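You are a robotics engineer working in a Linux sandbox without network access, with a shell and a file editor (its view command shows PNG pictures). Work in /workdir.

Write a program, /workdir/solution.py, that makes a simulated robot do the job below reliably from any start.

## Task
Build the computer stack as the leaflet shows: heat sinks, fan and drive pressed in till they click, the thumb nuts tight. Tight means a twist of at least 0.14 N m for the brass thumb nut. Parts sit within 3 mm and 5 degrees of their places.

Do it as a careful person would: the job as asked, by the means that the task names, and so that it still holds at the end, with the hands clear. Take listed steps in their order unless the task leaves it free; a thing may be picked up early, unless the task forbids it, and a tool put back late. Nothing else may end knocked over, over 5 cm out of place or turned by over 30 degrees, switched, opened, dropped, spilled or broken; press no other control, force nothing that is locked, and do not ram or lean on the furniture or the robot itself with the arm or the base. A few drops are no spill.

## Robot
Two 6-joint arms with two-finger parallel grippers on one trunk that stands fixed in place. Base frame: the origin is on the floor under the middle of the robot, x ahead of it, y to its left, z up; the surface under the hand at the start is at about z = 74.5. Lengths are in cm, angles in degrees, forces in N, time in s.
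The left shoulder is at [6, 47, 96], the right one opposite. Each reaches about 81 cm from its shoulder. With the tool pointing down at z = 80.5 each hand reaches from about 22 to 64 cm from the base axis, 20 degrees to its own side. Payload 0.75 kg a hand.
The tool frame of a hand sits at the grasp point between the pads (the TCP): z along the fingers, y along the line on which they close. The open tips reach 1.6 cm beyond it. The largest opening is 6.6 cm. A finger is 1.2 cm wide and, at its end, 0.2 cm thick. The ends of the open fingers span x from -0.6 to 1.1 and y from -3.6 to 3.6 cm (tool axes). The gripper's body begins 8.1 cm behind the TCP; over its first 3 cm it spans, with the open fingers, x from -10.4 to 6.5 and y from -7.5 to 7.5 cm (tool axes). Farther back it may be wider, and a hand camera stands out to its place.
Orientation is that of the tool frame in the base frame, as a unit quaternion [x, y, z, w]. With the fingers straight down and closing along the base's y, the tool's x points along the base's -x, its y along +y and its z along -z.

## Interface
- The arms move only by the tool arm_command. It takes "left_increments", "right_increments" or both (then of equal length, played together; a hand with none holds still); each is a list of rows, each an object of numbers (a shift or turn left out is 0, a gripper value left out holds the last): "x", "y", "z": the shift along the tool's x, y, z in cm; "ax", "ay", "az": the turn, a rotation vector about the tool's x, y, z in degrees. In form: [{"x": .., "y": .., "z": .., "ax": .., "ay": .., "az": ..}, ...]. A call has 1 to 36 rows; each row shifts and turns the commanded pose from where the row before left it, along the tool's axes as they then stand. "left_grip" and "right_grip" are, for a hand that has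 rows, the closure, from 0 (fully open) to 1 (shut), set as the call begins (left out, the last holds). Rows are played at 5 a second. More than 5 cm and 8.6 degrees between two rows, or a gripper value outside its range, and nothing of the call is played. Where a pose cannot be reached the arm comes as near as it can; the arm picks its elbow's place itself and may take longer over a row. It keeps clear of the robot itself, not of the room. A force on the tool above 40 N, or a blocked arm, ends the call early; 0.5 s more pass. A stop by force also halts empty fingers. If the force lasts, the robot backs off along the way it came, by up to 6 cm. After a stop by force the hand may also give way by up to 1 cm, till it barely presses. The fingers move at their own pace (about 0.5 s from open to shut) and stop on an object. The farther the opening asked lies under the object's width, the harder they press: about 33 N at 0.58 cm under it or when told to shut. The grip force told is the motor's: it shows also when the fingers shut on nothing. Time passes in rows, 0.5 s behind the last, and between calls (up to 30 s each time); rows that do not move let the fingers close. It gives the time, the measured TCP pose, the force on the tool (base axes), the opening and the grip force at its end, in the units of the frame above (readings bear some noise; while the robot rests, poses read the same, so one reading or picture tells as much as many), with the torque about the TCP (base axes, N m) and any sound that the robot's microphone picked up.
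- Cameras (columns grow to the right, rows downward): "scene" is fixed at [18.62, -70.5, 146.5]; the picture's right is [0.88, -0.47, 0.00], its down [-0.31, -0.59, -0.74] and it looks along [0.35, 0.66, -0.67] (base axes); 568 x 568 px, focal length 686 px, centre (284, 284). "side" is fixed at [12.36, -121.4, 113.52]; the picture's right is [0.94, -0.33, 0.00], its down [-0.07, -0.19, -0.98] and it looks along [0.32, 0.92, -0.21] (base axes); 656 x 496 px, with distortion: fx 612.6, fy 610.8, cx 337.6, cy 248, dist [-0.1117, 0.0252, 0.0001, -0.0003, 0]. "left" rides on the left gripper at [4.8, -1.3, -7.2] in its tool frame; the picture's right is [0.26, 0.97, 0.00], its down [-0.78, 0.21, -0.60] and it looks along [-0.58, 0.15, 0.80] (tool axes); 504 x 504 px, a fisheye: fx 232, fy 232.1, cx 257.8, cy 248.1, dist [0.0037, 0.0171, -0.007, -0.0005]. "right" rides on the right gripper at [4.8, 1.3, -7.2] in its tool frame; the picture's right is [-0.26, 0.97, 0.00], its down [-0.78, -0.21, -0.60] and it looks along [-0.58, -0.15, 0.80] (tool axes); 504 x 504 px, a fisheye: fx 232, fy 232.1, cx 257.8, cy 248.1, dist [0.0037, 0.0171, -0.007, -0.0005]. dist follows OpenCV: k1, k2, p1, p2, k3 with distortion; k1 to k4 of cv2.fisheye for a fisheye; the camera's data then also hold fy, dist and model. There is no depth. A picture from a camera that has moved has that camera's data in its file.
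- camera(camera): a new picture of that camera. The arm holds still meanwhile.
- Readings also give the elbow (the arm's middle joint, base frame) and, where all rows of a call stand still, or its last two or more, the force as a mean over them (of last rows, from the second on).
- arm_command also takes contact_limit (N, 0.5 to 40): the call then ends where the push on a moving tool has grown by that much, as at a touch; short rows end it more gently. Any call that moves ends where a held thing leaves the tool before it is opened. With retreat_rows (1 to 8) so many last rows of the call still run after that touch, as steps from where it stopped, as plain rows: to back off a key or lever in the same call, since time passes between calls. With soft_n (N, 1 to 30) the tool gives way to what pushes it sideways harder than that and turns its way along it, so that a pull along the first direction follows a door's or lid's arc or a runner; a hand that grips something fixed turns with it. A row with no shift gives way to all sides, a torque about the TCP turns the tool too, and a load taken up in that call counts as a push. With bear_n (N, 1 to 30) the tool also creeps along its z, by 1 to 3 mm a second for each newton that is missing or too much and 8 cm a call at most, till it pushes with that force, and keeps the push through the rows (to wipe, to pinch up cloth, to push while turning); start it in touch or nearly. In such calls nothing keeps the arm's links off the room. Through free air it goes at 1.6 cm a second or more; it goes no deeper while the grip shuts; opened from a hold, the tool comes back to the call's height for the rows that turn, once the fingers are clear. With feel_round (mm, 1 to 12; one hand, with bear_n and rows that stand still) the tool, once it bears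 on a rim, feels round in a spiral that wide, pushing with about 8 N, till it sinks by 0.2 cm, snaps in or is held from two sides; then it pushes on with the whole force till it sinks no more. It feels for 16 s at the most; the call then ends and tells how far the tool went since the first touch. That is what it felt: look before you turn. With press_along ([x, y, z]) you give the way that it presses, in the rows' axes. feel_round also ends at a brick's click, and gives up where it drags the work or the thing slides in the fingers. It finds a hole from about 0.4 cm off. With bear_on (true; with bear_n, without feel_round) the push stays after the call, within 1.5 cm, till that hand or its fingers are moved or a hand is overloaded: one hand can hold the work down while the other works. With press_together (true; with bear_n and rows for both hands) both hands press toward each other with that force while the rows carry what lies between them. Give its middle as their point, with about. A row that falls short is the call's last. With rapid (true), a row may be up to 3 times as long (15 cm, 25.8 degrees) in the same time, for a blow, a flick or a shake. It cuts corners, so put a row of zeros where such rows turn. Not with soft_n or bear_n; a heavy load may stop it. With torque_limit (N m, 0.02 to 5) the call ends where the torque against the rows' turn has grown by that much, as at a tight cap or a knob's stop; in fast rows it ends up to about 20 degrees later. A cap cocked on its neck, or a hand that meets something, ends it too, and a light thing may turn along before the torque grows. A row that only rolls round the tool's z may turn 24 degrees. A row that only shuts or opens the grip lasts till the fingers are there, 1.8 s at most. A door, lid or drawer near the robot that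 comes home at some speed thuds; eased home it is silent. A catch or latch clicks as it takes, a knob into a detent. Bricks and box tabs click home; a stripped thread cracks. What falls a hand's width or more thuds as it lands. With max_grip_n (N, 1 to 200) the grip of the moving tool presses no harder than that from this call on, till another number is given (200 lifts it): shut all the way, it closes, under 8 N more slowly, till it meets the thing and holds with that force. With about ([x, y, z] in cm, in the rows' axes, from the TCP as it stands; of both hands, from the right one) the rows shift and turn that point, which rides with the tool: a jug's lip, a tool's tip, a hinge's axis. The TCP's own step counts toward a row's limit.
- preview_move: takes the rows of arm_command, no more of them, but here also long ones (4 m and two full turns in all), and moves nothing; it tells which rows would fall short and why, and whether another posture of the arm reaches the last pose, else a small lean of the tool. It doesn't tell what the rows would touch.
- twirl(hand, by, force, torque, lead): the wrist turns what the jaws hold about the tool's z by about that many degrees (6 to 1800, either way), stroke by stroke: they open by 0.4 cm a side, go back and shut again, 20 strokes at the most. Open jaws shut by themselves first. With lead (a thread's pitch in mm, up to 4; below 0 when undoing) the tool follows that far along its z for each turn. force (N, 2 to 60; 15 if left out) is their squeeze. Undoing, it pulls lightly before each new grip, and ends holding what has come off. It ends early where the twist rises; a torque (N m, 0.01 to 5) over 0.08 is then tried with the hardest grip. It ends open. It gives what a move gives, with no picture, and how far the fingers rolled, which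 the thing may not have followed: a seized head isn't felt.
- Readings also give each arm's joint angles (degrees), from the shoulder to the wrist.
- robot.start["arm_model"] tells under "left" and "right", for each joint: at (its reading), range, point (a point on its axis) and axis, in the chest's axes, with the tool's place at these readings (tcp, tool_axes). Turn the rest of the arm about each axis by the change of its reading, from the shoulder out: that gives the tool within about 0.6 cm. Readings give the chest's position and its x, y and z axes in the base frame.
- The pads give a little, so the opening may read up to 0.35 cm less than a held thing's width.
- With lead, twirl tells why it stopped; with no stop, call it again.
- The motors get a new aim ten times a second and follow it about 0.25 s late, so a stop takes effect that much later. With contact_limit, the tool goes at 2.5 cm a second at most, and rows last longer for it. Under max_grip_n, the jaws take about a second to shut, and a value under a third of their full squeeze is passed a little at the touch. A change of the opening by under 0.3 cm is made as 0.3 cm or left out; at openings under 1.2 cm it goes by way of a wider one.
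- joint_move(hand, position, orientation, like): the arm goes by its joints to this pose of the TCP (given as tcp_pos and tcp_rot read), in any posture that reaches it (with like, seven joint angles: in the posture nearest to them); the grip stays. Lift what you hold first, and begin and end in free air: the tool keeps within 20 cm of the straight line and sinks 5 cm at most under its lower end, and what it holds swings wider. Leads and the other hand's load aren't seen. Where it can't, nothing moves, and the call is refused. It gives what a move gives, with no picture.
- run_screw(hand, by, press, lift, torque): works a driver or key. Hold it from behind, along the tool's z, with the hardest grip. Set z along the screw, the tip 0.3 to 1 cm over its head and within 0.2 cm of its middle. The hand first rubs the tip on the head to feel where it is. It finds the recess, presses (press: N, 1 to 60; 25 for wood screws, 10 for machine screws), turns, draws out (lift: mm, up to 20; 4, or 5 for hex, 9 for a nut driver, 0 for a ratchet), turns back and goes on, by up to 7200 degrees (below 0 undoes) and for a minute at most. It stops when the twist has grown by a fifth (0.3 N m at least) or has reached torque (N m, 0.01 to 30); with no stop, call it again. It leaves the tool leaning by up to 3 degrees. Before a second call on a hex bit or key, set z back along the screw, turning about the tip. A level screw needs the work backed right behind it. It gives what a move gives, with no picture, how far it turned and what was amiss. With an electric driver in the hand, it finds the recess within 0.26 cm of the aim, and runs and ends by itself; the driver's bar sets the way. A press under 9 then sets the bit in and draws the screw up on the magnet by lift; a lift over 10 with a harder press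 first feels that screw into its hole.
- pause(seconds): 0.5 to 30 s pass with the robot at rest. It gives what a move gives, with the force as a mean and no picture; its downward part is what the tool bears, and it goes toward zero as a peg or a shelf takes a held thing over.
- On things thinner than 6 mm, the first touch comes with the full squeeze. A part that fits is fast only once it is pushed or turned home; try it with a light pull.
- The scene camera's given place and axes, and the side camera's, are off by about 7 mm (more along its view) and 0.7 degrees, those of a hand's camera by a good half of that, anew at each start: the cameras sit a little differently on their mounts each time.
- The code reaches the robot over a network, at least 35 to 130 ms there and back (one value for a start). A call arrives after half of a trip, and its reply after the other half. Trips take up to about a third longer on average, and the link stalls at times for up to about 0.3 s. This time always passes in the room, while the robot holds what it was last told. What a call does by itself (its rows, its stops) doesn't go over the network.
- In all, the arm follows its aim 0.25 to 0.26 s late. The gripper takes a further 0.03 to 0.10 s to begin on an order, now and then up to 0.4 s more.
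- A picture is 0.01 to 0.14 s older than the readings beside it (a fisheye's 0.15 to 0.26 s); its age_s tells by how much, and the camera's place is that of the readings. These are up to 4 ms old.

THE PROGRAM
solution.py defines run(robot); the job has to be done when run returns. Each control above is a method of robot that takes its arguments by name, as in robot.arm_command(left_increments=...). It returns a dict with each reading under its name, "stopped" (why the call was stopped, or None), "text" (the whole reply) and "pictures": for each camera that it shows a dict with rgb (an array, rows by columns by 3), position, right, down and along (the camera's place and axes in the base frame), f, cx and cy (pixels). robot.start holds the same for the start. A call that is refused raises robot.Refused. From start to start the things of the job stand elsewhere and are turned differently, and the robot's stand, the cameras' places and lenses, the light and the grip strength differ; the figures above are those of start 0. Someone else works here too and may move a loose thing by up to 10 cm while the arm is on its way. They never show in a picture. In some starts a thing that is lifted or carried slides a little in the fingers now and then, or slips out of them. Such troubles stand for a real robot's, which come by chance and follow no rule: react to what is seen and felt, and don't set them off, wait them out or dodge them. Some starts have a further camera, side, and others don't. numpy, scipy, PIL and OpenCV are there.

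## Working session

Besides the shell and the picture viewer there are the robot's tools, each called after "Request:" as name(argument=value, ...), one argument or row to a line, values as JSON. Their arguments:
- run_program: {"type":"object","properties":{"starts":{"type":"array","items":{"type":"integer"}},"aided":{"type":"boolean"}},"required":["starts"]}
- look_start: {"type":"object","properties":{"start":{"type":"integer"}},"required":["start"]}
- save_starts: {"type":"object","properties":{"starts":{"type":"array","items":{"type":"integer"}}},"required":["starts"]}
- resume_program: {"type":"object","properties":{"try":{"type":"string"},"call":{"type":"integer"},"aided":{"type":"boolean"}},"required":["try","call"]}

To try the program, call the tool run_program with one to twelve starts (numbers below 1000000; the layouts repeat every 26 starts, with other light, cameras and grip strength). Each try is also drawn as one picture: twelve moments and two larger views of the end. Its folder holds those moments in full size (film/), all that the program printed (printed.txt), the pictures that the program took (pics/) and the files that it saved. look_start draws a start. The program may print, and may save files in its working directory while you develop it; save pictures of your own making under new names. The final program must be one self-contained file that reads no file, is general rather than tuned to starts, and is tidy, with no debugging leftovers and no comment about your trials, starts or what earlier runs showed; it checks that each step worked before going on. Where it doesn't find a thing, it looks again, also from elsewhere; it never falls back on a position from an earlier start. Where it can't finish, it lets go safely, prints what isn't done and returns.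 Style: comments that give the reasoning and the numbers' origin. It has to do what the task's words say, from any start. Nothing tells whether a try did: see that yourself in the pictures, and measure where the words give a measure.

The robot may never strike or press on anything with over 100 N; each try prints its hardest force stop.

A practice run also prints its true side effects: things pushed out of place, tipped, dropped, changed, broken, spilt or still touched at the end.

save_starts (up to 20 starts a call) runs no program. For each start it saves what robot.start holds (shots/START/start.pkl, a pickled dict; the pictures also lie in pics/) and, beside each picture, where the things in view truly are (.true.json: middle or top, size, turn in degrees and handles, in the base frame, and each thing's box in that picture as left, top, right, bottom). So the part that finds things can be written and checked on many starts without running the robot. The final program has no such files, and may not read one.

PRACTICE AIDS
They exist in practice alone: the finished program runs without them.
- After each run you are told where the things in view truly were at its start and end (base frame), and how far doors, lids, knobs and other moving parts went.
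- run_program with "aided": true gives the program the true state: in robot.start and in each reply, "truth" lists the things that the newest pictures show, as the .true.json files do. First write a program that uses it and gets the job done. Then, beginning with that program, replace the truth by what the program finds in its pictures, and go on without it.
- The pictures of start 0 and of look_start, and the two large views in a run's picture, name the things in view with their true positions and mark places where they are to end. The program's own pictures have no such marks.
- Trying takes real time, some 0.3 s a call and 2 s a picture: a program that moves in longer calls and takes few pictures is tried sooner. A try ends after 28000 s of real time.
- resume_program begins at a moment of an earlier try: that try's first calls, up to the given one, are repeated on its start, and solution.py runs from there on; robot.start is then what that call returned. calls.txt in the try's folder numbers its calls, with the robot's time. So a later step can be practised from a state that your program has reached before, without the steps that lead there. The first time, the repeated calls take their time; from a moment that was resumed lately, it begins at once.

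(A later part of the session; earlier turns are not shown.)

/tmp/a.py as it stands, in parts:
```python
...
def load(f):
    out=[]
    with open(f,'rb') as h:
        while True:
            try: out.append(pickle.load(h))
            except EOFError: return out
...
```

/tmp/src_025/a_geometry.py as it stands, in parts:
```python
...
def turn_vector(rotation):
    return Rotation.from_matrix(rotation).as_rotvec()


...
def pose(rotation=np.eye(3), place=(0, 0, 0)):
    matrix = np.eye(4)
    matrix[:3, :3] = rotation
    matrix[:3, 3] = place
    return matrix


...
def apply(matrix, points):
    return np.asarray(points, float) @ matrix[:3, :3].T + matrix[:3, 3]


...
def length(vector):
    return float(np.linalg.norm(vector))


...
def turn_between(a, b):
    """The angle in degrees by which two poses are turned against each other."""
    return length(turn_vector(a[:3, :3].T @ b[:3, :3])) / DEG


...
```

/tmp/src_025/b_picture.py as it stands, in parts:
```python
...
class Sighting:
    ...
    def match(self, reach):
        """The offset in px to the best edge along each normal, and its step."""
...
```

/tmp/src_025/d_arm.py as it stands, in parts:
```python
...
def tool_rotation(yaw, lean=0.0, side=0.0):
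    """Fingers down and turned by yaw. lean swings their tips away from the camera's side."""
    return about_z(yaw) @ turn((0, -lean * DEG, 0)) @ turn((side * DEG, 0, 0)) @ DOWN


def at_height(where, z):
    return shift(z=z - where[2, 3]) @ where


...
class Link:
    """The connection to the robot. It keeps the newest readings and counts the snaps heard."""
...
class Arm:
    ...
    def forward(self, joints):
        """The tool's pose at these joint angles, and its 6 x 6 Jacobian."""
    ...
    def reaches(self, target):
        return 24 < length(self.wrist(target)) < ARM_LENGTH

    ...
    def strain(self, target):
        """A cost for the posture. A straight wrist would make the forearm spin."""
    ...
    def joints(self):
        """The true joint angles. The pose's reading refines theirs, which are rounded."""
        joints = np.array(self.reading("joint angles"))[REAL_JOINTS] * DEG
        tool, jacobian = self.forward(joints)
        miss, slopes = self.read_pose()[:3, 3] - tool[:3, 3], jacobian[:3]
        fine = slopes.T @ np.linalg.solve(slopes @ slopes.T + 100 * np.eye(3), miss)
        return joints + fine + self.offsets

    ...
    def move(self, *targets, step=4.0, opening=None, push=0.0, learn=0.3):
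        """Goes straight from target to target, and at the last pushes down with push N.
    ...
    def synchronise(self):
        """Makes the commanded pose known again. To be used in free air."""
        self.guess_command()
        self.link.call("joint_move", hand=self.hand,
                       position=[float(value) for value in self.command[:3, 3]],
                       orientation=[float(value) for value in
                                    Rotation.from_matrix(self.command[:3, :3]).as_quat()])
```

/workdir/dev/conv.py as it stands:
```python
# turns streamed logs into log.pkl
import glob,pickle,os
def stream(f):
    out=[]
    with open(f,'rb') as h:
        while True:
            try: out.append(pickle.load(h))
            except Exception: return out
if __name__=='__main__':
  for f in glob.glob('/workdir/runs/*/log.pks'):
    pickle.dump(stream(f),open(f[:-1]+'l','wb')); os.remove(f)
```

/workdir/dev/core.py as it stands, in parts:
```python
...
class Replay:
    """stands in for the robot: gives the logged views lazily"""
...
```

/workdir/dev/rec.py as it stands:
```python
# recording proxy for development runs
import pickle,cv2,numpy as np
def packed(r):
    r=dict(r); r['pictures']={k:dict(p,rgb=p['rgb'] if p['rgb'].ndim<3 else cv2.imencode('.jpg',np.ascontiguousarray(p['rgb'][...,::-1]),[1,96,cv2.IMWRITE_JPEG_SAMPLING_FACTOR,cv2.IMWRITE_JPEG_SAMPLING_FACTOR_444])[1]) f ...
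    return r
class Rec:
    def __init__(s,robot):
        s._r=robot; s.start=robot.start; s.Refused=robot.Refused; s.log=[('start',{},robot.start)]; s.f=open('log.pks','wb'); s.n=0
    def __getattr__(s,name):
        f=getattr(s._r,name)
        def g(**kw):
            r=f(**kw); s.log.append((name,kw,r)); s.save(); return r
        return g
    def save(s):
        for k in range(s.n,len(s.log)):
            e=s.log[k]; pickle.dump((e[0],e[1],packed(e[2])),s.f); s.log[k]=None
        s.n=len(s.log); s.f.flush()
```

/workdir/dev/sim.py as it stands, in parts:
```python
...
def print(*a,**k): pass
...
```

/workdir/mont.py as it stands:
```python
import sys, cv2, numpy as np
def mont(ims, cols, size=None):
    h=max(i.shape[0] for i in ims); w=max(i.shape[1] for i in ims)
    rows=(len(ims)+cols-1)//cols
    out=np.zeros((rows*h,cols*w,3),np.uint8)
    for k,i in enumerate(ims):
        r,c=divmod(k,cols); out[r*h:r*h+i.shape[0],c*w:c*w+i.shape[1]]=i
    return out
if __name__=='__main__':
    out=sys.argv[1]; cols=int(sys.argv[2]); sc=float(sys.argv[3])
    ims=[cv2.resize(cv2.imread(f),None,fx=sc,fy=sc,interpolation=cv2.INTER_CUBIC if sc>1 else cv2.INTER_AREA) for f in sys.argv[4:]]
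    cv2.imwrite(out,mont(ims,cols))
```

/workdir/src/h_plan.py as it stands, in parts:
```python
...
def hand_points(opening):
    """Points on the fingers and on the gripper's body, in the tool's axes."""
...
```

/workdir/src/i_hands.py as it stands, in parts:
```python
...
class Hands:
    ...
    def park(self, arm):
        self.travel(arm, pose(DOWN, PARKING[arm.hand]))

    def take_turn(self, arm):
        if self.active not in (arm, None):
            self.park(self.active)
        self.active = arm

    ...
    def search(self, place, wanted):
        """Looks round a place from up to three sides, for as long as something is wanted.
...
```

```bash
cd /workdir && cat dev/core.py dev/rec.py | head -80
```

```text
# loads the src modules into one namespace for offline work
import os
os.environ['OMP_NUM_THREADS']=os.environ['OPENBLAS_NUM_THREADS']='1'
import glob,pickle,sys,json,time
sys.path.insert(0,'/workdir')
for _f in sorted(glob.glob('/workdir/src/*.py')): exec(compile(open(_f).read(),_f,'exec'),globals())
from mont import mont
np.set_printoptions(precision=2,suppress=True,linewidth=200)
def draw(fits,sc=3,box=None,pic=None,gain=1.0):
    pic=pic or fits[0].picture
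    S=[f.sighting()[0] for f in fits]
    px=np.vstack([s.pixels for s in S]+[np.zeros((0,2))])
    if box is None:
        if len(px): box=np.r_[px.min(0)-12,px.max(0)+12]
        else: box=[0,0,504,504]
    x0,y0,x1,y1=[int(v) for v in box]
    if sc>20: sc=sc/max(x1-x0,y1-y0)
    M=np.array([[sc,0,-(x0-.5)*sc-.5],[0,sc,-(y0-.5)*sc-.5]])
    rgb=255*(pic.rgb/255)**(1/gain)
    im=cv2.warpAffine(np.ascontiguousarray(rgb[...,::-1]).astype(np.uint8),M,(int((x1-x0)*sc),int((y1-y0)*sc)),flags=cv2.INTER_CUBIC)
    for s in S:
        if len(s.pixels)<1: continue
        o,st=s.match(1.5)
        for p,a,b in zip(s.pixels@M[:,:2].T+M[:,2],o,st):
            cv2.circle(im,(int(p[0]*8),int(p[1]*8)),8,(0,220,0) if abs(a)<.7 and b>5 else (0,0,255),-1,cv2.LINE_AA,3)
    return im
def label(im,t):
    cv2.putText(im,t,(3,14),0,.45,(0,0,0),3); cv2.putText(im,t,(3,14),0,.45,(0,255,255),1); return im
def tpose(t): return pose(about_z(t['yaw']),[t['centre'][0],t['centre'][1],t['foot_top_z'][0]])
def rpose(r,h): return pose(Rotation.from_quat(r[h+'_tcp_rot']).as_matrix(),r[h+'_tcp_pos'])
MR=np.array([[.2564,.9666,0],[-.7759,.2056,-.5964],[-.5764,.1531,.8027]]).T
def mount0(h):
    R=MR if h=='left' else np.diag([1,-1,1])@MR@np.diag([-1,1,1])
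    return pose(Rotation.from_matrix(R).as_matrix(),[4.83,-1.28 if h=='left' else 1.28,-7.25])

from scipy.optimize import least_squares
class Replay:
    """stands in for the robot: gives the logged views lazily"""
    def __init__(s,run):
        s.log=pickle.load(open(f'/workdir/runs/{run}/log.pkl','rb')); s.start=s.log[0][2]
        s.start['pictures']={h:s.shot(p) for h,p in s.start['pictures'].items()}
        s.old=run.startswith('012'); s.link=Link(s); s.arms={h:Arm(s.link,h) for h in('left','right')}
        s.cams=[(n,list(e[2]['pictures'])[0]) for n,e in enumerate(s.log) if e[0]=='camera']
        for h,a in s.arms.items():
            n=[n for n,c in s.cams if c==h][:1]
            p=s.shot(s.log[n[0]][2]['pictures'][h]) if n and not run.startswith('012') else s.start['pictures'][h]
            f=Fit(Picture(p),finger_model(6.6),inverse(a.mount),spread(.45,.3)).search(); a.mount=inverse(f.pose); a.finger_support=f.support
        s.truth=list({(t['name'],tuple(t['centre'])):t for e in s.log[:33] for t in e[2].get('truth',[])}.values())
        s.high=[n for n,h in s.cams if h in s.arms and s.before(n)[h+'_tcp_pos'][2]>92]
    def shot(s,p): return dict(p,rgb=cv2.imdecode(p['rgb'],1)[...,::-1]) if p['rgb'].ndim<3 else p
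    def before(s,n):
        while s.log[n][0]=='camera': n-=1
        return s.log[n][2]
    def view(s,n):
        s.link.readings=s.before(n); (h,p),=s.log[n][2]['pictures'].items()
        v=View(s.arms[h],s.shot(p)); v.truth=s.log[n][2].get('truth'); v.opening=s.arms[h].opening; return v
    def survey(s): return [s.view(n) for n in (s.high[:6] if s.old else s.high[2:13])]
def grid(ims,cols,out='/workdir/v/a.png'):
    H=max(i.shape[0] for i in ims);W=max(i.shape[1] for i in ims)
    ims=[np.pad(i,((0,H-i.shape[0]),(0,W-i.shape[1]),(0,0))) for i in ims]
    while len(ims)%cols: ims.append(ims[0]*0)
    cv2.imwrite(out,np.vstack([np.hstack(ims[i:i+cols]) for i in range(0,len(ims),cols)]))
NAMES={'stack frame':'frame','vented top panel':'top panel','small fan':'fan','finned drive':'drive'}
def compare(things,truth):
    out=[];used=set();errs=[]
    for t in truth:
        n=NAMES.get(t['name'],t['name']); c=[x for x in things if x.kind.name==n]
        b=min(c,key=lambda x:length(x.middle-t['centre']),default=None)
        if b is None or length((b.middle-t['centre'])[:2])>2: out.append(f"MISSING {n} {t['centre']} tilt {t['tilt']}"); continue
        used.add(b); errs.append(b.middle-t['centre']); tilt=angle_between(b.pose[:3,2],UP)
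        dy=wrap(heading(b.pose[:3,0])-t['yaw'],b.kind.period) if b.kind.period else 0
        if abs(dy)>5 or abs(tilt-t['tilt'])>3 or abs(errs[-1][2])>.25: out.append(f"OFF {n} yaw {dy:.0f} tilt {tilt:.0f}/{t['tilt']} dz {errs[-1][2]:.2f}")
    out+=[f"EXTRA {x.kind.name} {x.middle.round(1)}" for x in things if x not in used and x.kind is not NUT]
    return f"nuts {sum(x.kind is NUT for x in things)} maxerr {np.abs(errs).max(0)} "+'; '.join(out)
def floor_im(sc,k=1):
    h=sc.floor.heights.copy(); im=np.dstack([(255-np.minimum(h*60,150)-h*3).astype(np.uint8)]*3); im[~sc.floor.station,0]//=2
    for t in sc.map.things:
        im[raise_heights(np.zeros_like(h),t.model,t.pose)>0]=(0,0,255) if t.kind is not NUT else (0,160,0)
    return np.ascontiguousarray(im.transpose(1,0,2)[::-1,::-1][40:,20:-40])
TRACE=[]
```

View /workdir/start0/pics/000_side.png

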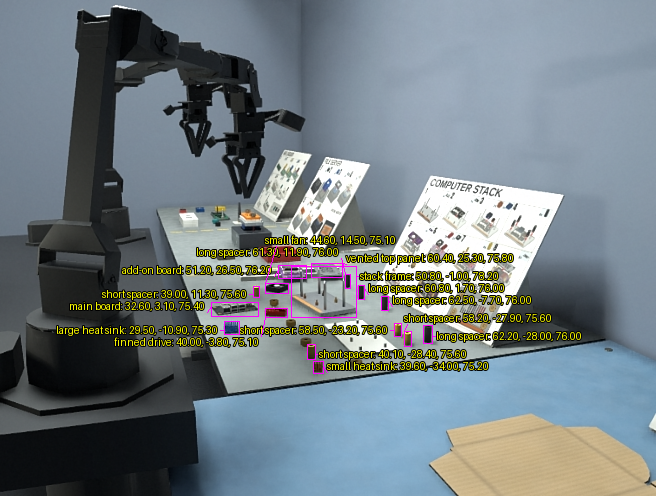

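```bash
cd /workdir && cat > solution.py <<'E'
exec(open('/workdir/dev/harness.py').read())
def experiment(rec):
    job=Job(rec)
    for arm in job.arms:
        arm.synchronise(); job.park(arm)
    out=[]
    for arm,y in ((job.arms[1],-3.),(job.arms[0],12.)):
        job.take_turn(arm)
        arm.move(pose(DOWN,(33,y,92)))
        first=True
        for x in (24,27,30):
          for lean in (0,20,40):
            for yaw in range(0,360,45):
                T=pose(tool_rotation(yaw,lean),(x,y,93))
                if not arm.reaches(at_height(T,76)) or arm.strain(at_height(T,76))==np.inf: continue
                keep=arm.command
                way=T[:3,3]-keep[:3,3]; spin=turn_vector(keep[:3,:3].T@T[:3,:3])/DEG
                rows=[dict(zip(('x','y','z','ax','ay','az'),map(float,np.r_[keep[:3,:3].T@way,spin])))]
                d=T[:3,:3].T@(0,0,-.5)
                rows+=[dict(x=float(d[0]),y=float(d[1]),z=float(d[2]))]*35
                r=rec.preview_move(**{arm.hand+'_increments':rows})
                if first or len(out)<6: print(x,lean,yaw,{k:v for k,v in r.items() if k not in('pictures','truth')})
                first=False
                out.append((arm.hand,x,y,lean,yaw,r['text']))
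    pickle.dump(out,open('prev.pkl','wb'))
E
```

```text
(no output)
```

Request:
run_program(
  starts=[46],
  aided=true,
)

```text
start 46: the program ran to its end; ended at 32 s after 125 calls; force stops 0; side effects: none; picture: runs/028_start46/film.png
truly, at the start (base frame, cm): stack frame middle [51.1, 2.6, 78.2], turned -95.0 degrees; main board middle [30.8, 26.0, 76.6], turned 7.0 degrees; add-on board middle [41.3, 22.3, 76.2], turned -89.0 degrees; vented top panel middle [50.5, 22.5, 75.8], turned -89.0 degrees; long spacer middle [58.5, 11.5, 76.0], turned 180.0 degrees; short spacer middle [29.1, -24.8, 75.6], turned 66.0 degrees; long spacer middle [38.6, -26.0, 76.0], turned -149.0 degrees; short spacer middle [67.4, -29.4, 75.6], turned -140.0 degrees; long spacer middle [35.9, -13.8, 76.0], turned 151.0 degrees; short spacer middle [44.9, -8.1, 75.6], turned 169.0 degrees; long spacer middle [64.7, -24.6, 76.0], turned 156.0 degrees; short spacer middle [30.8, -9.2, 75.6], turned 46.0 degrees; large heat sink middle [42.5, -3.4, 75.3], turned -11.0 degrees; small heat sink middle [62.5, -3.2, 75.2], turned -160.0 degrees; small fan middle [42.1, 10.5, 75.1], turned 4.0 degrees; finned drive middle [30.4, 10.2, 75.1], turned 102.0 degrees
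truly, at the end (base frame, cm): stack frame middle [51.1, 2.6, 78.2], turned -95.0 degrees; main board middle [30.8, 26.0, 76.6], turned 7.0 degrees; add-on board middle [41.3, 22.3, 76.2], turned -89.0 degrees; vented top panel middle [50.5, 22.5, 75.8], turned -89.0 degrees; long spacer middle [58.5, 11.5, 76.0], turned 180.0 degrees; short spacer middle [29.1, -24.8, 75.6], turned 66.0 degrees; long spacer middle [38.6, -26.0, 76.0], turned -149.0 degrees; short spacer middle [67.4, -29.4, 75.6], turned -140.0 degrees; long spacer middle [35.9, -13.8, 76.0], turned 151.0 degrees; short spacer middle [44.9, -8.1, 75.6], turned 169.0 degrees; long spacer middle [64.7, -24.6, 76.0], turned 156.0 degrees; short spacer middle [30.8, -9.2, 75.6], turned 46.0 degrees; large heat sink middle [42.5, -3.4, 75.3], turned -11.0 degrees; small heat sink middle [62.5, -3.2, 75.2], turned -160.0 degrees; small fan middle [42.1, 10.5, 75.1], turned 4.0 degrees; finned drive middle [30.4, 10.2, 75.1], turned 102.0 degrees
ear posture reaches the last pose from here; it does with the tool turned by [-11.0, 11.0, 0.0] degrees about the base axes)", 'right hand would fall short': "row 35, 36 (row 35: the arm would meet the robot's body; short by 0.4 cm and 0.0 degrees; no clear posture reaches the last pose from here; it does with the tool turned by [-11.0, 11.0, 0.0] degrees about the base axes)"}
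24 0 135 {'stopped': None, 'text': "right hand would fall short: row 35, 36 (row 35: the arm would meet the robot's body; short by 0.4 cm and 0.0 degrees; no clear posture reaches the last pose from here; it does with the tool turned by [-11.0, 11.0, 0.0] degrees about the base axes)", 'right hand would fall short': "row 35, 36 (row 35: the arm would meet the robot's body; short by 0.4 cm and 0.0 degrees; no clear posture reaches the last pose from here; it does with the tool turned by [-11.0, 11.0, 0.0] degrees about the base axes)"}
24 0 180 {'stopped': None, 'text': 'right hand would fall short: row 1, 2, 3, 4, 5, 6, 7, 8, 9, 10, 11, 12, 13, 14, 15, 16, 17, 18, 19, 20, 21, 22, 23, 24, 25, 26, 27, 28, 29, 30, 31, 32, 33, 34, 35, 36 (row 1: joint 6 at its end (1 is at the shoulder); short by 3.6 cm and 69.0 degrees; another posture of the arm reaches the last pose)', 'right hand would fall short': 'row 1, 2, 3, 4, 5, 6, 7, 8, 9, 10, 11, 12, 13, 14, 15, 16, 17, 18, 19, 20, 21, 22, 23, 24, 25, 26, 27, 28, 29, 30, 31, 32, 33, 34, 35, 36 (row 1: joint 6 at its end (1 is at the shoulder); short by 3.6 cm and 69.0 degrees; another posture of the arm reaches the last pose)'}
24 0 225 {'stopped': None, 'text': 'right hand would fall short: row 1, 2, 3, 4, 5, 6, 7, 8, 9, 10, 11, 12, 13, 14, 15, 16, 17, 18, 19, 20, 21, 22, 23, 24, 25, 26, 27, 28, 29, 30, 31, 32, 33, 34, 35, 36 (row 1: joint 6 at its end (1 is at the shoulder); short by 1.8 cm and 25.0 degrees; no clear posture reaches the last pose from here; it does with the tool turned by [11.0, 11.0, 0.0] degrees about the base axes)', 'right hand would fall short': 'row 1, 2, 3, 4, 5, 6, 7, 8, 9, 10, 11, 12, 13, 14, 15, 16, 17, 18, 19, 20, 21, 22, 23, 24, 25, 26, 27, 28, 29, 30, 31, 32, 33, 34, 35, 36 (row 1: joint 6 at its end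 (1 is at the shoulder); short by 1.8 cm and 25.0 degrees; no clear posture reaches the last pose from here; it does with the tool turned by [11.0, 11.0, 0.0] degrees about the base axes)'}
24 0 0 {'stopped': None, 'text': 'every row is in reach', 'every row is in reach': ''}
calls 126 sim 26 real 29 cpu 2 mem 121
```

```bash
cd /workdir && python dev/conv.py; python - <<'E'
exec(open('dev/core.py').read())
import re
out=pickle.load(open('runs/028_start46/prev.pkl','rb'))
P=hand_points(3)
for h,x,y,lean,yaw,t in out:
    m=re.search(r'\(row (\d+): ([^;]*);',t)
    if not m: 
        T=pose(tool_rotation(yaw,lean),(x,y,75.5)); s='ok'
    else:
        row=int(m.group(1)); s=m.group(2)[:30]
        if 'body' not in s: continue
        T=pose(tool_rotation(yaw,lean),(x,y,93-.5*(row-1)))
    Q=apply(T,P); low=Q[Q[:,2]<85]
    cam=apply(T,(4.8,1.3 if h=='right' else -1.3,-7.2))
    print(h[0],x,lean,yaw,s,'z',T[2,3],'minx below 85: %.1f'%(low[:,0].min() if len(low) else 99),'cam',cam.round(1),'wrist',apply(T,(0,0,-20)).round(1))
E
```

```text
r 24 0 0 ok z 75.5 minx below 85: 17.5 cam [19.2 -1.7 82.7] wrist [24.  -3.  95.5]
r 24 20 135 ok z 75.5 minx below 85: 17.8 cam [28.  -8.8 80.6] wrist [28.8 -7.8 94.3]
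r 24 20 180 ok z 75.5 minx below 85: 22.8 cam [31.  -4.3 80.6] wrist [30.8 -3.  94.3]
r 24 40 135 ok z 75.5 minx below 85: 20.1 cam [29.  -9.8 77.9] wrist [ 33.1 -12.1  90.8]
r 24 40 180 ok z 75.5 minx below 85: 22.9 cam [32.3 -4.3 77.9] wrist [36.9 -3.  90.8]
r 27 0 0 ok z 75.5 minx below 85: 20.5 cam [22.2 -1.7 82.7] wrist [27.  -3.  95.5]
r 27 0 45 ok z 75.5 minx below 85: 17.1 cam [22.7 -5.5 82.7] wrist [27.  -3.  95.5]
r 27 0 90 ok z 75.5 minx below 85: 19.5 cam [25.7 -7.8 82.7] wrist [27.  -3.  95.5]
r 27 0 135 ok z 75.5 minx below 85: 14.3 cam [29.5 -7.3 82.7] wrist [27.  -3.  95.5]
r 27 0 270 ok z 75.5 minx below 85: 19.5 cam [28.3  1.8 82.7] wrist [27.  -3.  95.5]
r 27 0 315 ok z 75.5 minx below 85: 17.1 cam [24.5  1.3 82.7] wrist [27.  -3.  95.5]
r 27 20 0 ok z 75.5 minx below 85: 16.8 cam [20.  -1.7 80.6] wrist [20.2 -3.  94.3]
r 27 20 45 ok z 75.5 minx below 85: 14.5 cam [21.2 -7.  80.6] wrist [22.2 -7.8 94.3]
r 27 20 90 ok z 75.5 minx below 85: 19.5 cam [ 25.7 -10.   80.6] wrist [27.  -9.8 94.3]
r 27 20 135 ok z 75.5 minx below 85: 20.8 cam [31.  -8.8 80.6] wrist [31.8 -7.8 94.3]
r 27 20 180 ok z 75.5 minx below 85: 25.8 cam [34.  -4.3 80.6] wrist [33.8 -3.  94.3]
r 27 20 270 ok z 75.5 minx below 85: 19.5 cam [28.3  4.  80.6] wrist [27.   3.8 94.3]
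r 27 20 315 ok z 75.5 minx below 85: 14.5 cam [23.   2.8 80.6] wrist [22.2  1.8 94.3]
r 27 40 135 ok z 75.5 minx below 85: 23.1 cam [32.  -9.8 77.9] wrist [ 36.1 -12.1  90.8]
r 27 40 180 ok z 75.5 minx below 85: 25.9 cam [35.3 -4.3 77.9] wrist [39.9 -3.  90.8]
r 30 0 0 ok z 75.5 minx below 85: 23.5 cam [25.2 -1.7 82.7] wrist [30.  -3.  95.5]
r 30 0 45 ok z 75.5 minx below 85: 20.1 cam [25.7 -5.5 82.7] wrist [30.  -3.  95.5]
r 30 0 90 ok z 75.5 minx below 85: 22.5 cam [28.7 -7.8 82.7] wrist [30.  -3.  95.5]
r 30 0 135 ok z 75.5 minx below 85: 17.3 cam [32.5 -7.3 82.7] wrist [30.  -3.  95.5]
r 30 0 270 ok z 75.5 minx below 85: 22.5 cam [31.3  1.8 82.7] wrist [30.  -3.  95.5]
r 30 0 315 ok z 75.5 minx below 85: 20.1 cam [27.5  1.3 82.7] wrist [30.  -3.  95.5]
r 30 20 0 ok z 75.5 minx below 85: 19.8 cam [23.  -1.7 80.6] wrist [23.2 -3.  94.3]
r 30 20 45 ok z 75.5 minx below 85: 17.5 cam [24.2 -7.  80.6] wrist [25.2 -7.8 94.3]
r 30 20 90 ok z 75.5 minx below 85: 22.5 cam [ 28.7 -10.   80.6] wrist [30.  -9.8 94.3]
r 30 20 135 ok z 75.5 minx below 85: 23.8 cam [34.  -8.8 80.6] wrist [34.8 -7.8 94.3]
r 30 20 180 ok z 75.5 minx below 85: 28.8 cam [37.  -4.3 80.6] wrist [36.8 -3.  94.3]
r 30 20 270 ok z 75.5 minx below 85: 22.5 cam [31.3  4.  80.6] wrist [30.   3.8 94.3]
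r 30 20 315 ok z 75.5 minx below 85: 17.5 cam [26.   2.8 80.6] wrist [25.2  1.8 94.3]
r 30 40 0 ok z 75.5 minx below 85: 14.7 cam [21.7 -1.7 77.9] wrist [17.1 -3.  90.8]
r 30 40 90 ok z 75.5 minx below 85: 22.5 cam [ 28.7 -11.3  77.9] wrist [ 30.  -15.9  90.8]
r 30 40 135 ok z 75.5 minx below 85: 26.1 cam [35.  -9.8 77.9] wrist [ 39.1 -12.1  90.8]
r 30 40 180 ok z 75.5 minx below 85: 28.9 cam [38.3 -4.3 77.9] wrist [42.9 -3.  90.8]
r 30 40 315 ok z 75.5 minx below 85: 13.9 cam [25.   3.8 77.9] wrist [20.9  6.1 90.8]
l 24 0 0 ok z 75.5 minx below 85: 17.5 cam [19.2 10.7 82.7] wrist [24.  12.  95.5]
l 24 20 225 ok z 75.5 minx below 85: 17.8 cam [28.  17.8 80.6] wrist [28.8 16.8 94.3]
l 24 40 180 ok z 75.5 minx below 85: 22.9 cam [32.3 13.3 77.9] wrist [36.9 12.  90.8]
l 24 40 225 ok z 75.5 minx below 85: 20.1 cam [29.  18.8 77.9] wrist [33.1 21.1 90.8]
l 27 0 0 ok z 75.5 minx below 85: 20.5 cam [22.2 10.7 82.7] wrist [27.  12.  95.5]
l 27 0 45 ok z 75.5 minx below 85: 17.1 cam [24.5  7.7 82.7] wrist [27.  12.  95.5]
l 27 0 90 ok z 75.5 minx below 85: 19.5 cam [28.3  7.2 82.7] wrist [27.  12.  95.5]
l 27 0 225 ok z 75.5 minx below 85: 14.3 cam [29.5 16.3 82.7] wrist [27.  12.  95.5]
l 27 0 270 ok z 75.5 minx below 85: 19.5 cam [25.7 16.8 82.7] wrist [27.  12.  95.5]
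l 27 0 315 ok z 75.5 minx below 85: 17.1 cam [22.7 14.5 82.7] wrist [27.  12.  95.5]
l 27 20 0 ok z 75.5 minx below 85: 16.8 cam [20.  10.7 80.6] wrist [20.2 12.  94.3]
l 27 20 45 ok z 75.5 minx below 85: 14.5 cam [23.   6.2 80.6] wrist [22.2  7.2 94.3]
l 27 20 90 ok z 75.5 minx below 85: 19.5 cam [28.3  5.  80.6] wrist [27.   5.2 94.3]
l 27 20 225 ok z 75.5 minx below 85: 20.8 cam [31.  17.8 80.6] wrist [31.8 16.8 94.3]
l 27 20 270 ok z 75.5 minx below 85: 19.5 cam [25.7 19.  80.6] wrist [27.  18.8 94.3]
l 27 20 315 ok z 75.5 minx below 85: 14.5 cam [21.2 16.  80.6] wrist [22.2 16.8 94.3]
l 27 40 90 ok z 75.5 minx below 85: 19.5 cam [28.3  3.7 77.9] wrist [27.  -0.9 90.8]
l 27 40 180 ok z 75.5 minx below 85: 25.9 cam [35.3 13.3 77.9] wrist [39.9 12.  90.8]
l 27 40 225 ok z 75.5 minx below 85: 23.1 cam [32.  18.8 77.9] wrist [36.1 21.1 90.8]
l 30 0 0 ok z 75.5 minx below 85: 23.5 cam [25.2 10.7 82.7] wrist [30.  12.  95.5]
l 30 0 45 ok z 75.5 minx below 85: 20.1 cam [27.5  7.7 82.7] wrist [30.  12.  95.5]
l 30 0 90 ok z 75.5 minx below 85: 22.5 cam [31.3  7.2 82.7] wrist [30.  12.  95.5]
l 30 0 225 ok z 75.5 minx below 85: 17.3 cam [32.5 16.3 82.7] wrist [30.  12.  95.5]
l 30 0 270 ok z 75.5 minx below 85: 22.5 cam [28.7 16.8 82.7] wrist [30.  12.  95.5]
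l 30 0 315 ok z 75.5 minx below 85: 20.1 cam [25.7 14.5 82.7] wrist [30.  12.  95.5]
l 30 20 0 ok z 75.5 minx below 85: 19.8 cam [23.  10.7 80.6] wrist [23.2 12.  94.3]
l 30 20 45 ok z 75.5 minx below 85: 17.5 cam [26.   6.2 80.6] wrist [25.2  7.2 94.3]
l 30 20 90 ok z 75.5 minx below 85: 22.5 cam [31.3  5.  80.6] wrist [30.   5.2 94.3]
l 30 20 225 ok z 75.5 minx below 85: 23.8 cam [34.  17.8 80.6] wrist [34.8 16.8 94.3]
l 30 20 270 ok z 75.5 minx below 85: 22.5 cam [28.7 19.  80.6] wrist [30.  18.8 94.3]
l 30 20 315 ok z 75.5 minx below 85: 17.5 cam [24.2 16.  80.6] wrist [25.2 16.8 94.3]
l 30 40 0 ok z 75.5 minx below 85: 14.7 cam [21.7 10.7 77.9] wrist [17.1 12.  90.8]
l 30 40 45 ok z 75.5 minx below 85: 13.9 cam [25.   5.2 77.9] wrist [20.9  2.9 90.8]
l 30 40 90 ok z 75.5 minx below 85: 22.5 cam [31.3  3.7 77.9] wrist [30.  -0.9 90.8]
l 30 40 180 ok z 75.5 minx below 85: 28.9 cam [38.3 13.3 77.9] wrist [42.9 12.  90.8]
l 30 40 225 ok z 75.5 minx below 85: 26.1 cam [35.  18.8 77.9] wrist [39.1 21.1 90.8]
```

```bash
cd /workdir && python - <<'E'
exec(open('dev/core.py').read())
import re
out=pickle.load(open('runs/028_start46/prev.pkl','rb'))
P=hand_points(3)
for h,x,y,lean,yaw,t in out:
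    m=re.search(r'\(row (\d+): ([^;]*);',t)
    if not m or 'body' not in m.group(2): continue
    row=int(m.group(1))
    T=pose(tool_rotation(yaw,lean),(x,y,93-.5*(row-1)))
    Q=apply(T,P); low=Q[Q[:,2]<85]
    cam=apply(T,(4.8,1.3 if h=='right' else -1.3,-7.2))
    print(h[0],x,lean,yaw,'z',T[2,3],'minx<85: %.1f'%(low[:,0].min() if len(low) else 99),'cam',cam.round(1),'wrist',apply(T,(0,0,-20)).round(1))
E
```

```text
r 24 0 45 z 75.5 minx<85: 14.1 cam [19.7 -5.5 82.7] wrist [24.  -3.  95.5]
r 24 0 90 z 76.0 minx<85: 16.5 cam [22.7 -7.8 83.2] wrist [24. -3. 96.]
r 24 0 135 z 76.0 minx<85: 11.3 cam [26.5 -7.3 83.2] wrist [24. -3. 96.]
r 24 0 270 z 76.0 minx<85: 16.5 cam [25.3  1.8 83.2] wrist [24. -3. 96.]
r 24 0 315 z 75.5 minx<85: 14.1 cam [21.5  1.3 82.7] wrist [24.  -3.  95.5]
r 24 20 0 z 78.5 minx<85: 15.1 cam [17.  -1.7 83.6] wrist [17.2 -3.  97.3]
r 24 20 45 z 80.0 minx<85: 18.2 cam [18.2 -7.  85.1] wrist [19.2 -7.8 98.8]
r 24 20 90 z 77.0 minx<85: 16.5 cam [ 22.7 -10.   82.1] wrist [24.  -9.8 95.8]
r 24 20 270 z 77.0 minx<85: 16.5 cam [25.3  4.  82.1] wrist [24.   3.8 95.8]
r 24 20 315 z 80.0 minx<85: 18.2 cam [20.   2.8 85.1] wrist [19.2  1.8 98.8]
r 24 40 0 z 81.5 minx<85: 13.8 cam [15.7 -1.7 83.9] wrist [11.1 -3.  96.8]
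r 24 40 315 z 82.0 minx<85: 11.5 cam [19.   3.8 84.4] wrist [14.9  6.1 97.3]
r 27 40 0 z 81.0 minx<85: 16.8 cam [18.7 -1.7 83.4] wrist [14.1 -3.  96.3]
r 27 40 315 z 78.5 minx<85: 12.7 cam [22.   3.8 80.9] wrist [17.9  6.1 93.8]
l 24 0 45 z 75.5 minx<85: 14.1 cam [21.5  7.7 82.7] wrist [24.  12.  95.5]
l 24 0 90 z 76.0 minx<85: 16.5 cam [25.3  7.2 83.2] wrist [24. 12. 96.]
l 24 0 225 z 76.0 minx<85: 11.3 cam [26.5 16.3 83.2] wrist [24. 12. 96.]
l 24 0 270 z 76.0 minx<85: 16.5 cam [22.7 16.8 83.2] wrist [24. 12. 96.]
l 24 0 315 z 75.5 minx<85: 14.1 cam [19.7 14.5 82.7] wrist [24.  12.  95.5]
l 24 20 0 z 78.5 minx<85: 15.1 cam [17.  10.7 83.6] wrist [17.2 12.  97.3]
l 24 20 45 z 80.0 minx<85: 18.2 cam [20.   6.2 85.1] wrist [19.2  7.2 98.8]
l 24 20 90 z 77.0 minx<85: 16.5 cam [25.3  5.  82.1] wrist [24.   5.2 95.8]
l 24 20 270 z 77.0 minx<85: 16.5 cam [22.7 19.  82.1] wrist [24.  18.8 95.8]
l 24 20 315 z 80.0 minx<85: 18.2 cam [18.2 16.  85.1] wrist [19.2 16.8 98.8]
l 24 40 0 z 81.5 minx<85: 13.8 cam [15.7 10.7 83.9] wrist [11.1 12.  96.8]
l 24 40 45 z 82.0 minx<85: 11.5 cam [19.   5.2 84.4] wrist [14.9  2.9 97.3]
l 24 40 90 z 78.5 minx<85: 16.5 cam [25.3  3.7 80.9] wrist [24.  -0.9 93.8]
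l 27 40 0 z 81.0 minx<85: 16.8 cam [18.7 10.7 83.4] wrist [14.1 12.  96.3]
l 27 40 45 z 78.5 minx<85: 12.7 cam [22.   5.2 80.9] wrist [17.9  2.9 93.8]
```

```bash
cd /workdir && grep -h -c "" runs/027_*/notes.txt | tr '\n' ' '; echo; grep -E "trouble" runs/02[0-7]_*/notes.txt | sed -E 's/runs\///; s/\/notes.txt:/ /' | awk '{ $3=""; print }' | grep -E "slipped|slid" ; python - <<'E'
exec(open('dev/core.py').read())
from dev.conv import stream
R=Replay.__new__(Replay)
ms=[]
for run in sorted(glob.glob('runs/027_*')):
    L=pickle.load(open(run+'/log.pkl','rb')); st=L[0][2]; del L
    class R: pass
    r=R(); r.start=st
    st['pictures']={h:dict(p,rgb=cv2.imdecode(p['rgb'],1)[...,::-1]) for h,p in st['pictures'].items()}
    link=Link(r); arms={h:Arm(link,h) for h in('left','right')}
    for n,h,jt,ja,d,J,b,push,learn,done in stream(run+'/joints.pkl'):
        if learn>0 and done:
            A,B=arms[h].forward(jt)[0],arms[h].forward(ja)[0]
            ms.append((length((A-B)[:3,3]),turn_between(A,B),int(run[-2:]),n))
ms=np.array(ms); print(len(ms),np.percentile(ms[:,0],[50,90,99,99.9]),np.percentile(ms[:,1],[50,90,99,99.9]))
print(ms[(ms[:,0]>1)|(ms[:,1]>2)])
E
```

```text
1259 635 1638 1360 1296 1610 1416 1482 1560 1524 1459 
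020_start40 384  trouble the drive has slid in the fingers
020_start40 642  trouble the drive has slid in the fingers
021_start30 376  trouble the fan slipped out of the fingers
026_start45 932  trouble the thumb nut slipped out of the fingers
027_start46 215  trouble the small heat sink has slid in the fingers
027_start47 192  trouble the long spacer has slid in the fingers
027_start49 743  trouble the thumb nut slipped out of the fingers
027_start52 1058  trouble the thumb nut slipped out of the fingers
027_start58 617  trouble the top panel slipped out of the fingers
3913 [0.17 0.34 0.63 4.06] [0.28 0.58 1.24 1.92]
[[   1.42    0.45   46.    178.  ]
 [   1.42    0.45   46.    180.  ]
 [   4.42    0.44   46.    181.  ]
 [   6.11    2.31   46.    186.  ]
 [   5.11    1.62   46.    253.  ]
 [   4.03    2.2    46.    255.  ]
 [   4.41    1.58   46.    256.  ]
 [   2.8     0.8    46.    263.  ]
 [   2.12    0.62   46.    265.  ]
 [   1.82    0.33   46.    266.  ]
 [   1.37    0.4    46.    271.  ]
 [   1.36    0.63   46.    273.  ]
 [   2.21    0.47   49.    928.  ]
 [   1.71    0.4    49.    952.  ]
 [   0.39    2.04   52.    820.  ]
 [   1.03    1.3    58.   1027.  ]]
```

```bash
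cd /workdir && python - <<'E'
import glob,re,collections
G=collections.defaultdict(list); C=collections.defaultdict(list)
import numpy as np
size={'main board':(8.8,5.8),'add-on board':(12.8,5.9),'top panel':(12.8,5.9),'fan':(4,4),'drive':(2.2,4.2),'large heat sink':(2.6,2.6),'small heat sink':(1.4,1.4),'long spacer':(1.4,1.4),'short spacer':(1.4,1.4),'thumb nut':(1.9,1.9)}
for f in sorted(glob.glob('runs/02[67]_*/notes.txt')):
    for l in open(f):
        m=re.match(r'(\d+) t\d+ gap ([a-z\- ]+) (-?[\d.]+) ([\d.]+)$',l)
        if m: G[m.group(2),m.group(4)].append(float(m.group(3)))
        m=re.match(r'(\d+) t\d+ check ([a-z\- ]+) sup ([\d.]+) .*\[(.*)\]\[(.*)\]',l)
        if m and m.group(2) in size and float(m.group(3))>.35:
            t=np.array(m.group(4).split(),float); r=np.radians(np.array(m.group(5).split(),float)); s=size[m.group(2)]
            C[m.group(2)].append(round(t[2]+abs(r[0])*s[1]/2+abs(r[1])*s[0]/2,2))
for k,v in G.items(): print(k,sorted(v) if len(v)<30 else np.percentile(v,[0,10,50,90,95,98,100]).round(2))
for k,v in C.items(): print('corner',k,sorted(map(float,v)) if len(v)<30 else np.percentile(v,[0,10,50,90,95,98,100]).round(2))
E
```

```text
('thumb nut', '0.50') [0.14 0.18 0.23 0.34 0.39 0.4  0.41]
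('main board', '0.30') [-0.04, -0.01, 0.03, 0.03, 0.03, 0.03, 0.04, 0.04, 0.05, 0.07, 0.08, 0.64]
('large heat sink', '0.30') [0.11, 0.12, 0.13, 0.13, 0.14, 0.14, 0.15, 0.16, 0.17, 0.18, 0.18, 0.43]
('small heat sink', '0.30') [-0.12, -0.06, -0.03, 0.01, 0.03, 0.03, 0.08, 0.11, 0.25, 0.26, 0.27, 0.33, 0.34, 0.35]
('long spacer', '0.28') [-0.29 -0.15  0.11  0.47  0.5   0.58  0.59]
('long spacer', '0.50') [-0.26 -0.17  0.04  0.77  0.93  0.94  0.98]
('add-on board', '0.28') [-0.27, -0.14, -0.12, -0.11, -0.0, 0.06, 0.06, 0.08, 0.16, 0.16, 0.29, 0.3]
('add-on board', '0.50') [-0.21, -0.15, -0.14, -0.09, -0.08, -0.06, -0.06, -0.06, -0.05, -0.03, 0.0, 0.01, 0.05, 0.05, 0.08, 0.11, 0.13, 0.13, 0.19, 0.29]
('fan', '0.30') [-0.0, 0.01, 0.01, 0.02, 0.05, 0.06, 0.06, 0.07, 0.07, 0.19]
('drive', '0.30') [-0.05, -0.04, -0.04, -0.03, -0.02, -0.02, 0.01, 0.02, 0.02, 0.2]
('short spacer', '0.28') [-0.28 -0.15 -0.01  0.31  0.42  0.45  0.47]
('short spacer', '0.50') [-0.2  -0.13  0.    0.25  0.29  0.36  0.38]
('top panel', '0.50') [-0.06, -0.06, -0.05, -0.04, -0.04, -0.02, -0.02, 0.31, 0.32, 0.34]
corner thumb nut [-0.25 -0.21 -0.04  0.2   0.22  0.24  0.26]
corner main board [-0.01, -0.01, 0.0, 0.01, 0.01, 0.01, 0.03, 0.04, 0.04, 0.05, 0.05]
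corner large heat sink [0.0, 0.05, 0.07, 0.07, 0.08, 0.11, 0.11, 0.12, 0.15, 0.16, 0.18]
corner small heat sink [-0.03, 0.0, 0.01, 0.01, 0.03, 0.04, 0.06, 0.06, 0.06, 0.06, 0.07, 0.08, 0.08, 0.09, 0.11, 0.12]
corner long spacer [-0.21 -0.17 -0.05  0.01  0.01  0.01  0.01]
corner add-on board [-0.05, -0.04, -0.02, -0.02, -0.01, -0.01, -0.01, -0.0, 0.01, 0.01]
corner fan [0.07, 0.1, 0.12, 0.12, 0.13, 0.13, 0.15, 0.15, 0.17, 0.2]
corner drive [-0.07, -0.05, -0.04, -0.04, -0.03, -0.02, -0.01, 0.01, 0.01, 0.03]
corner short spacer [-0.25 -0.2  -0.16 -0.09 -0.08 -0.06 -0.06]
corner top panel [-0.02, 0.0, 0.01, 0.02, 0.04, 0.07, 0.29, 0.34, 0.37, 0.38]
```

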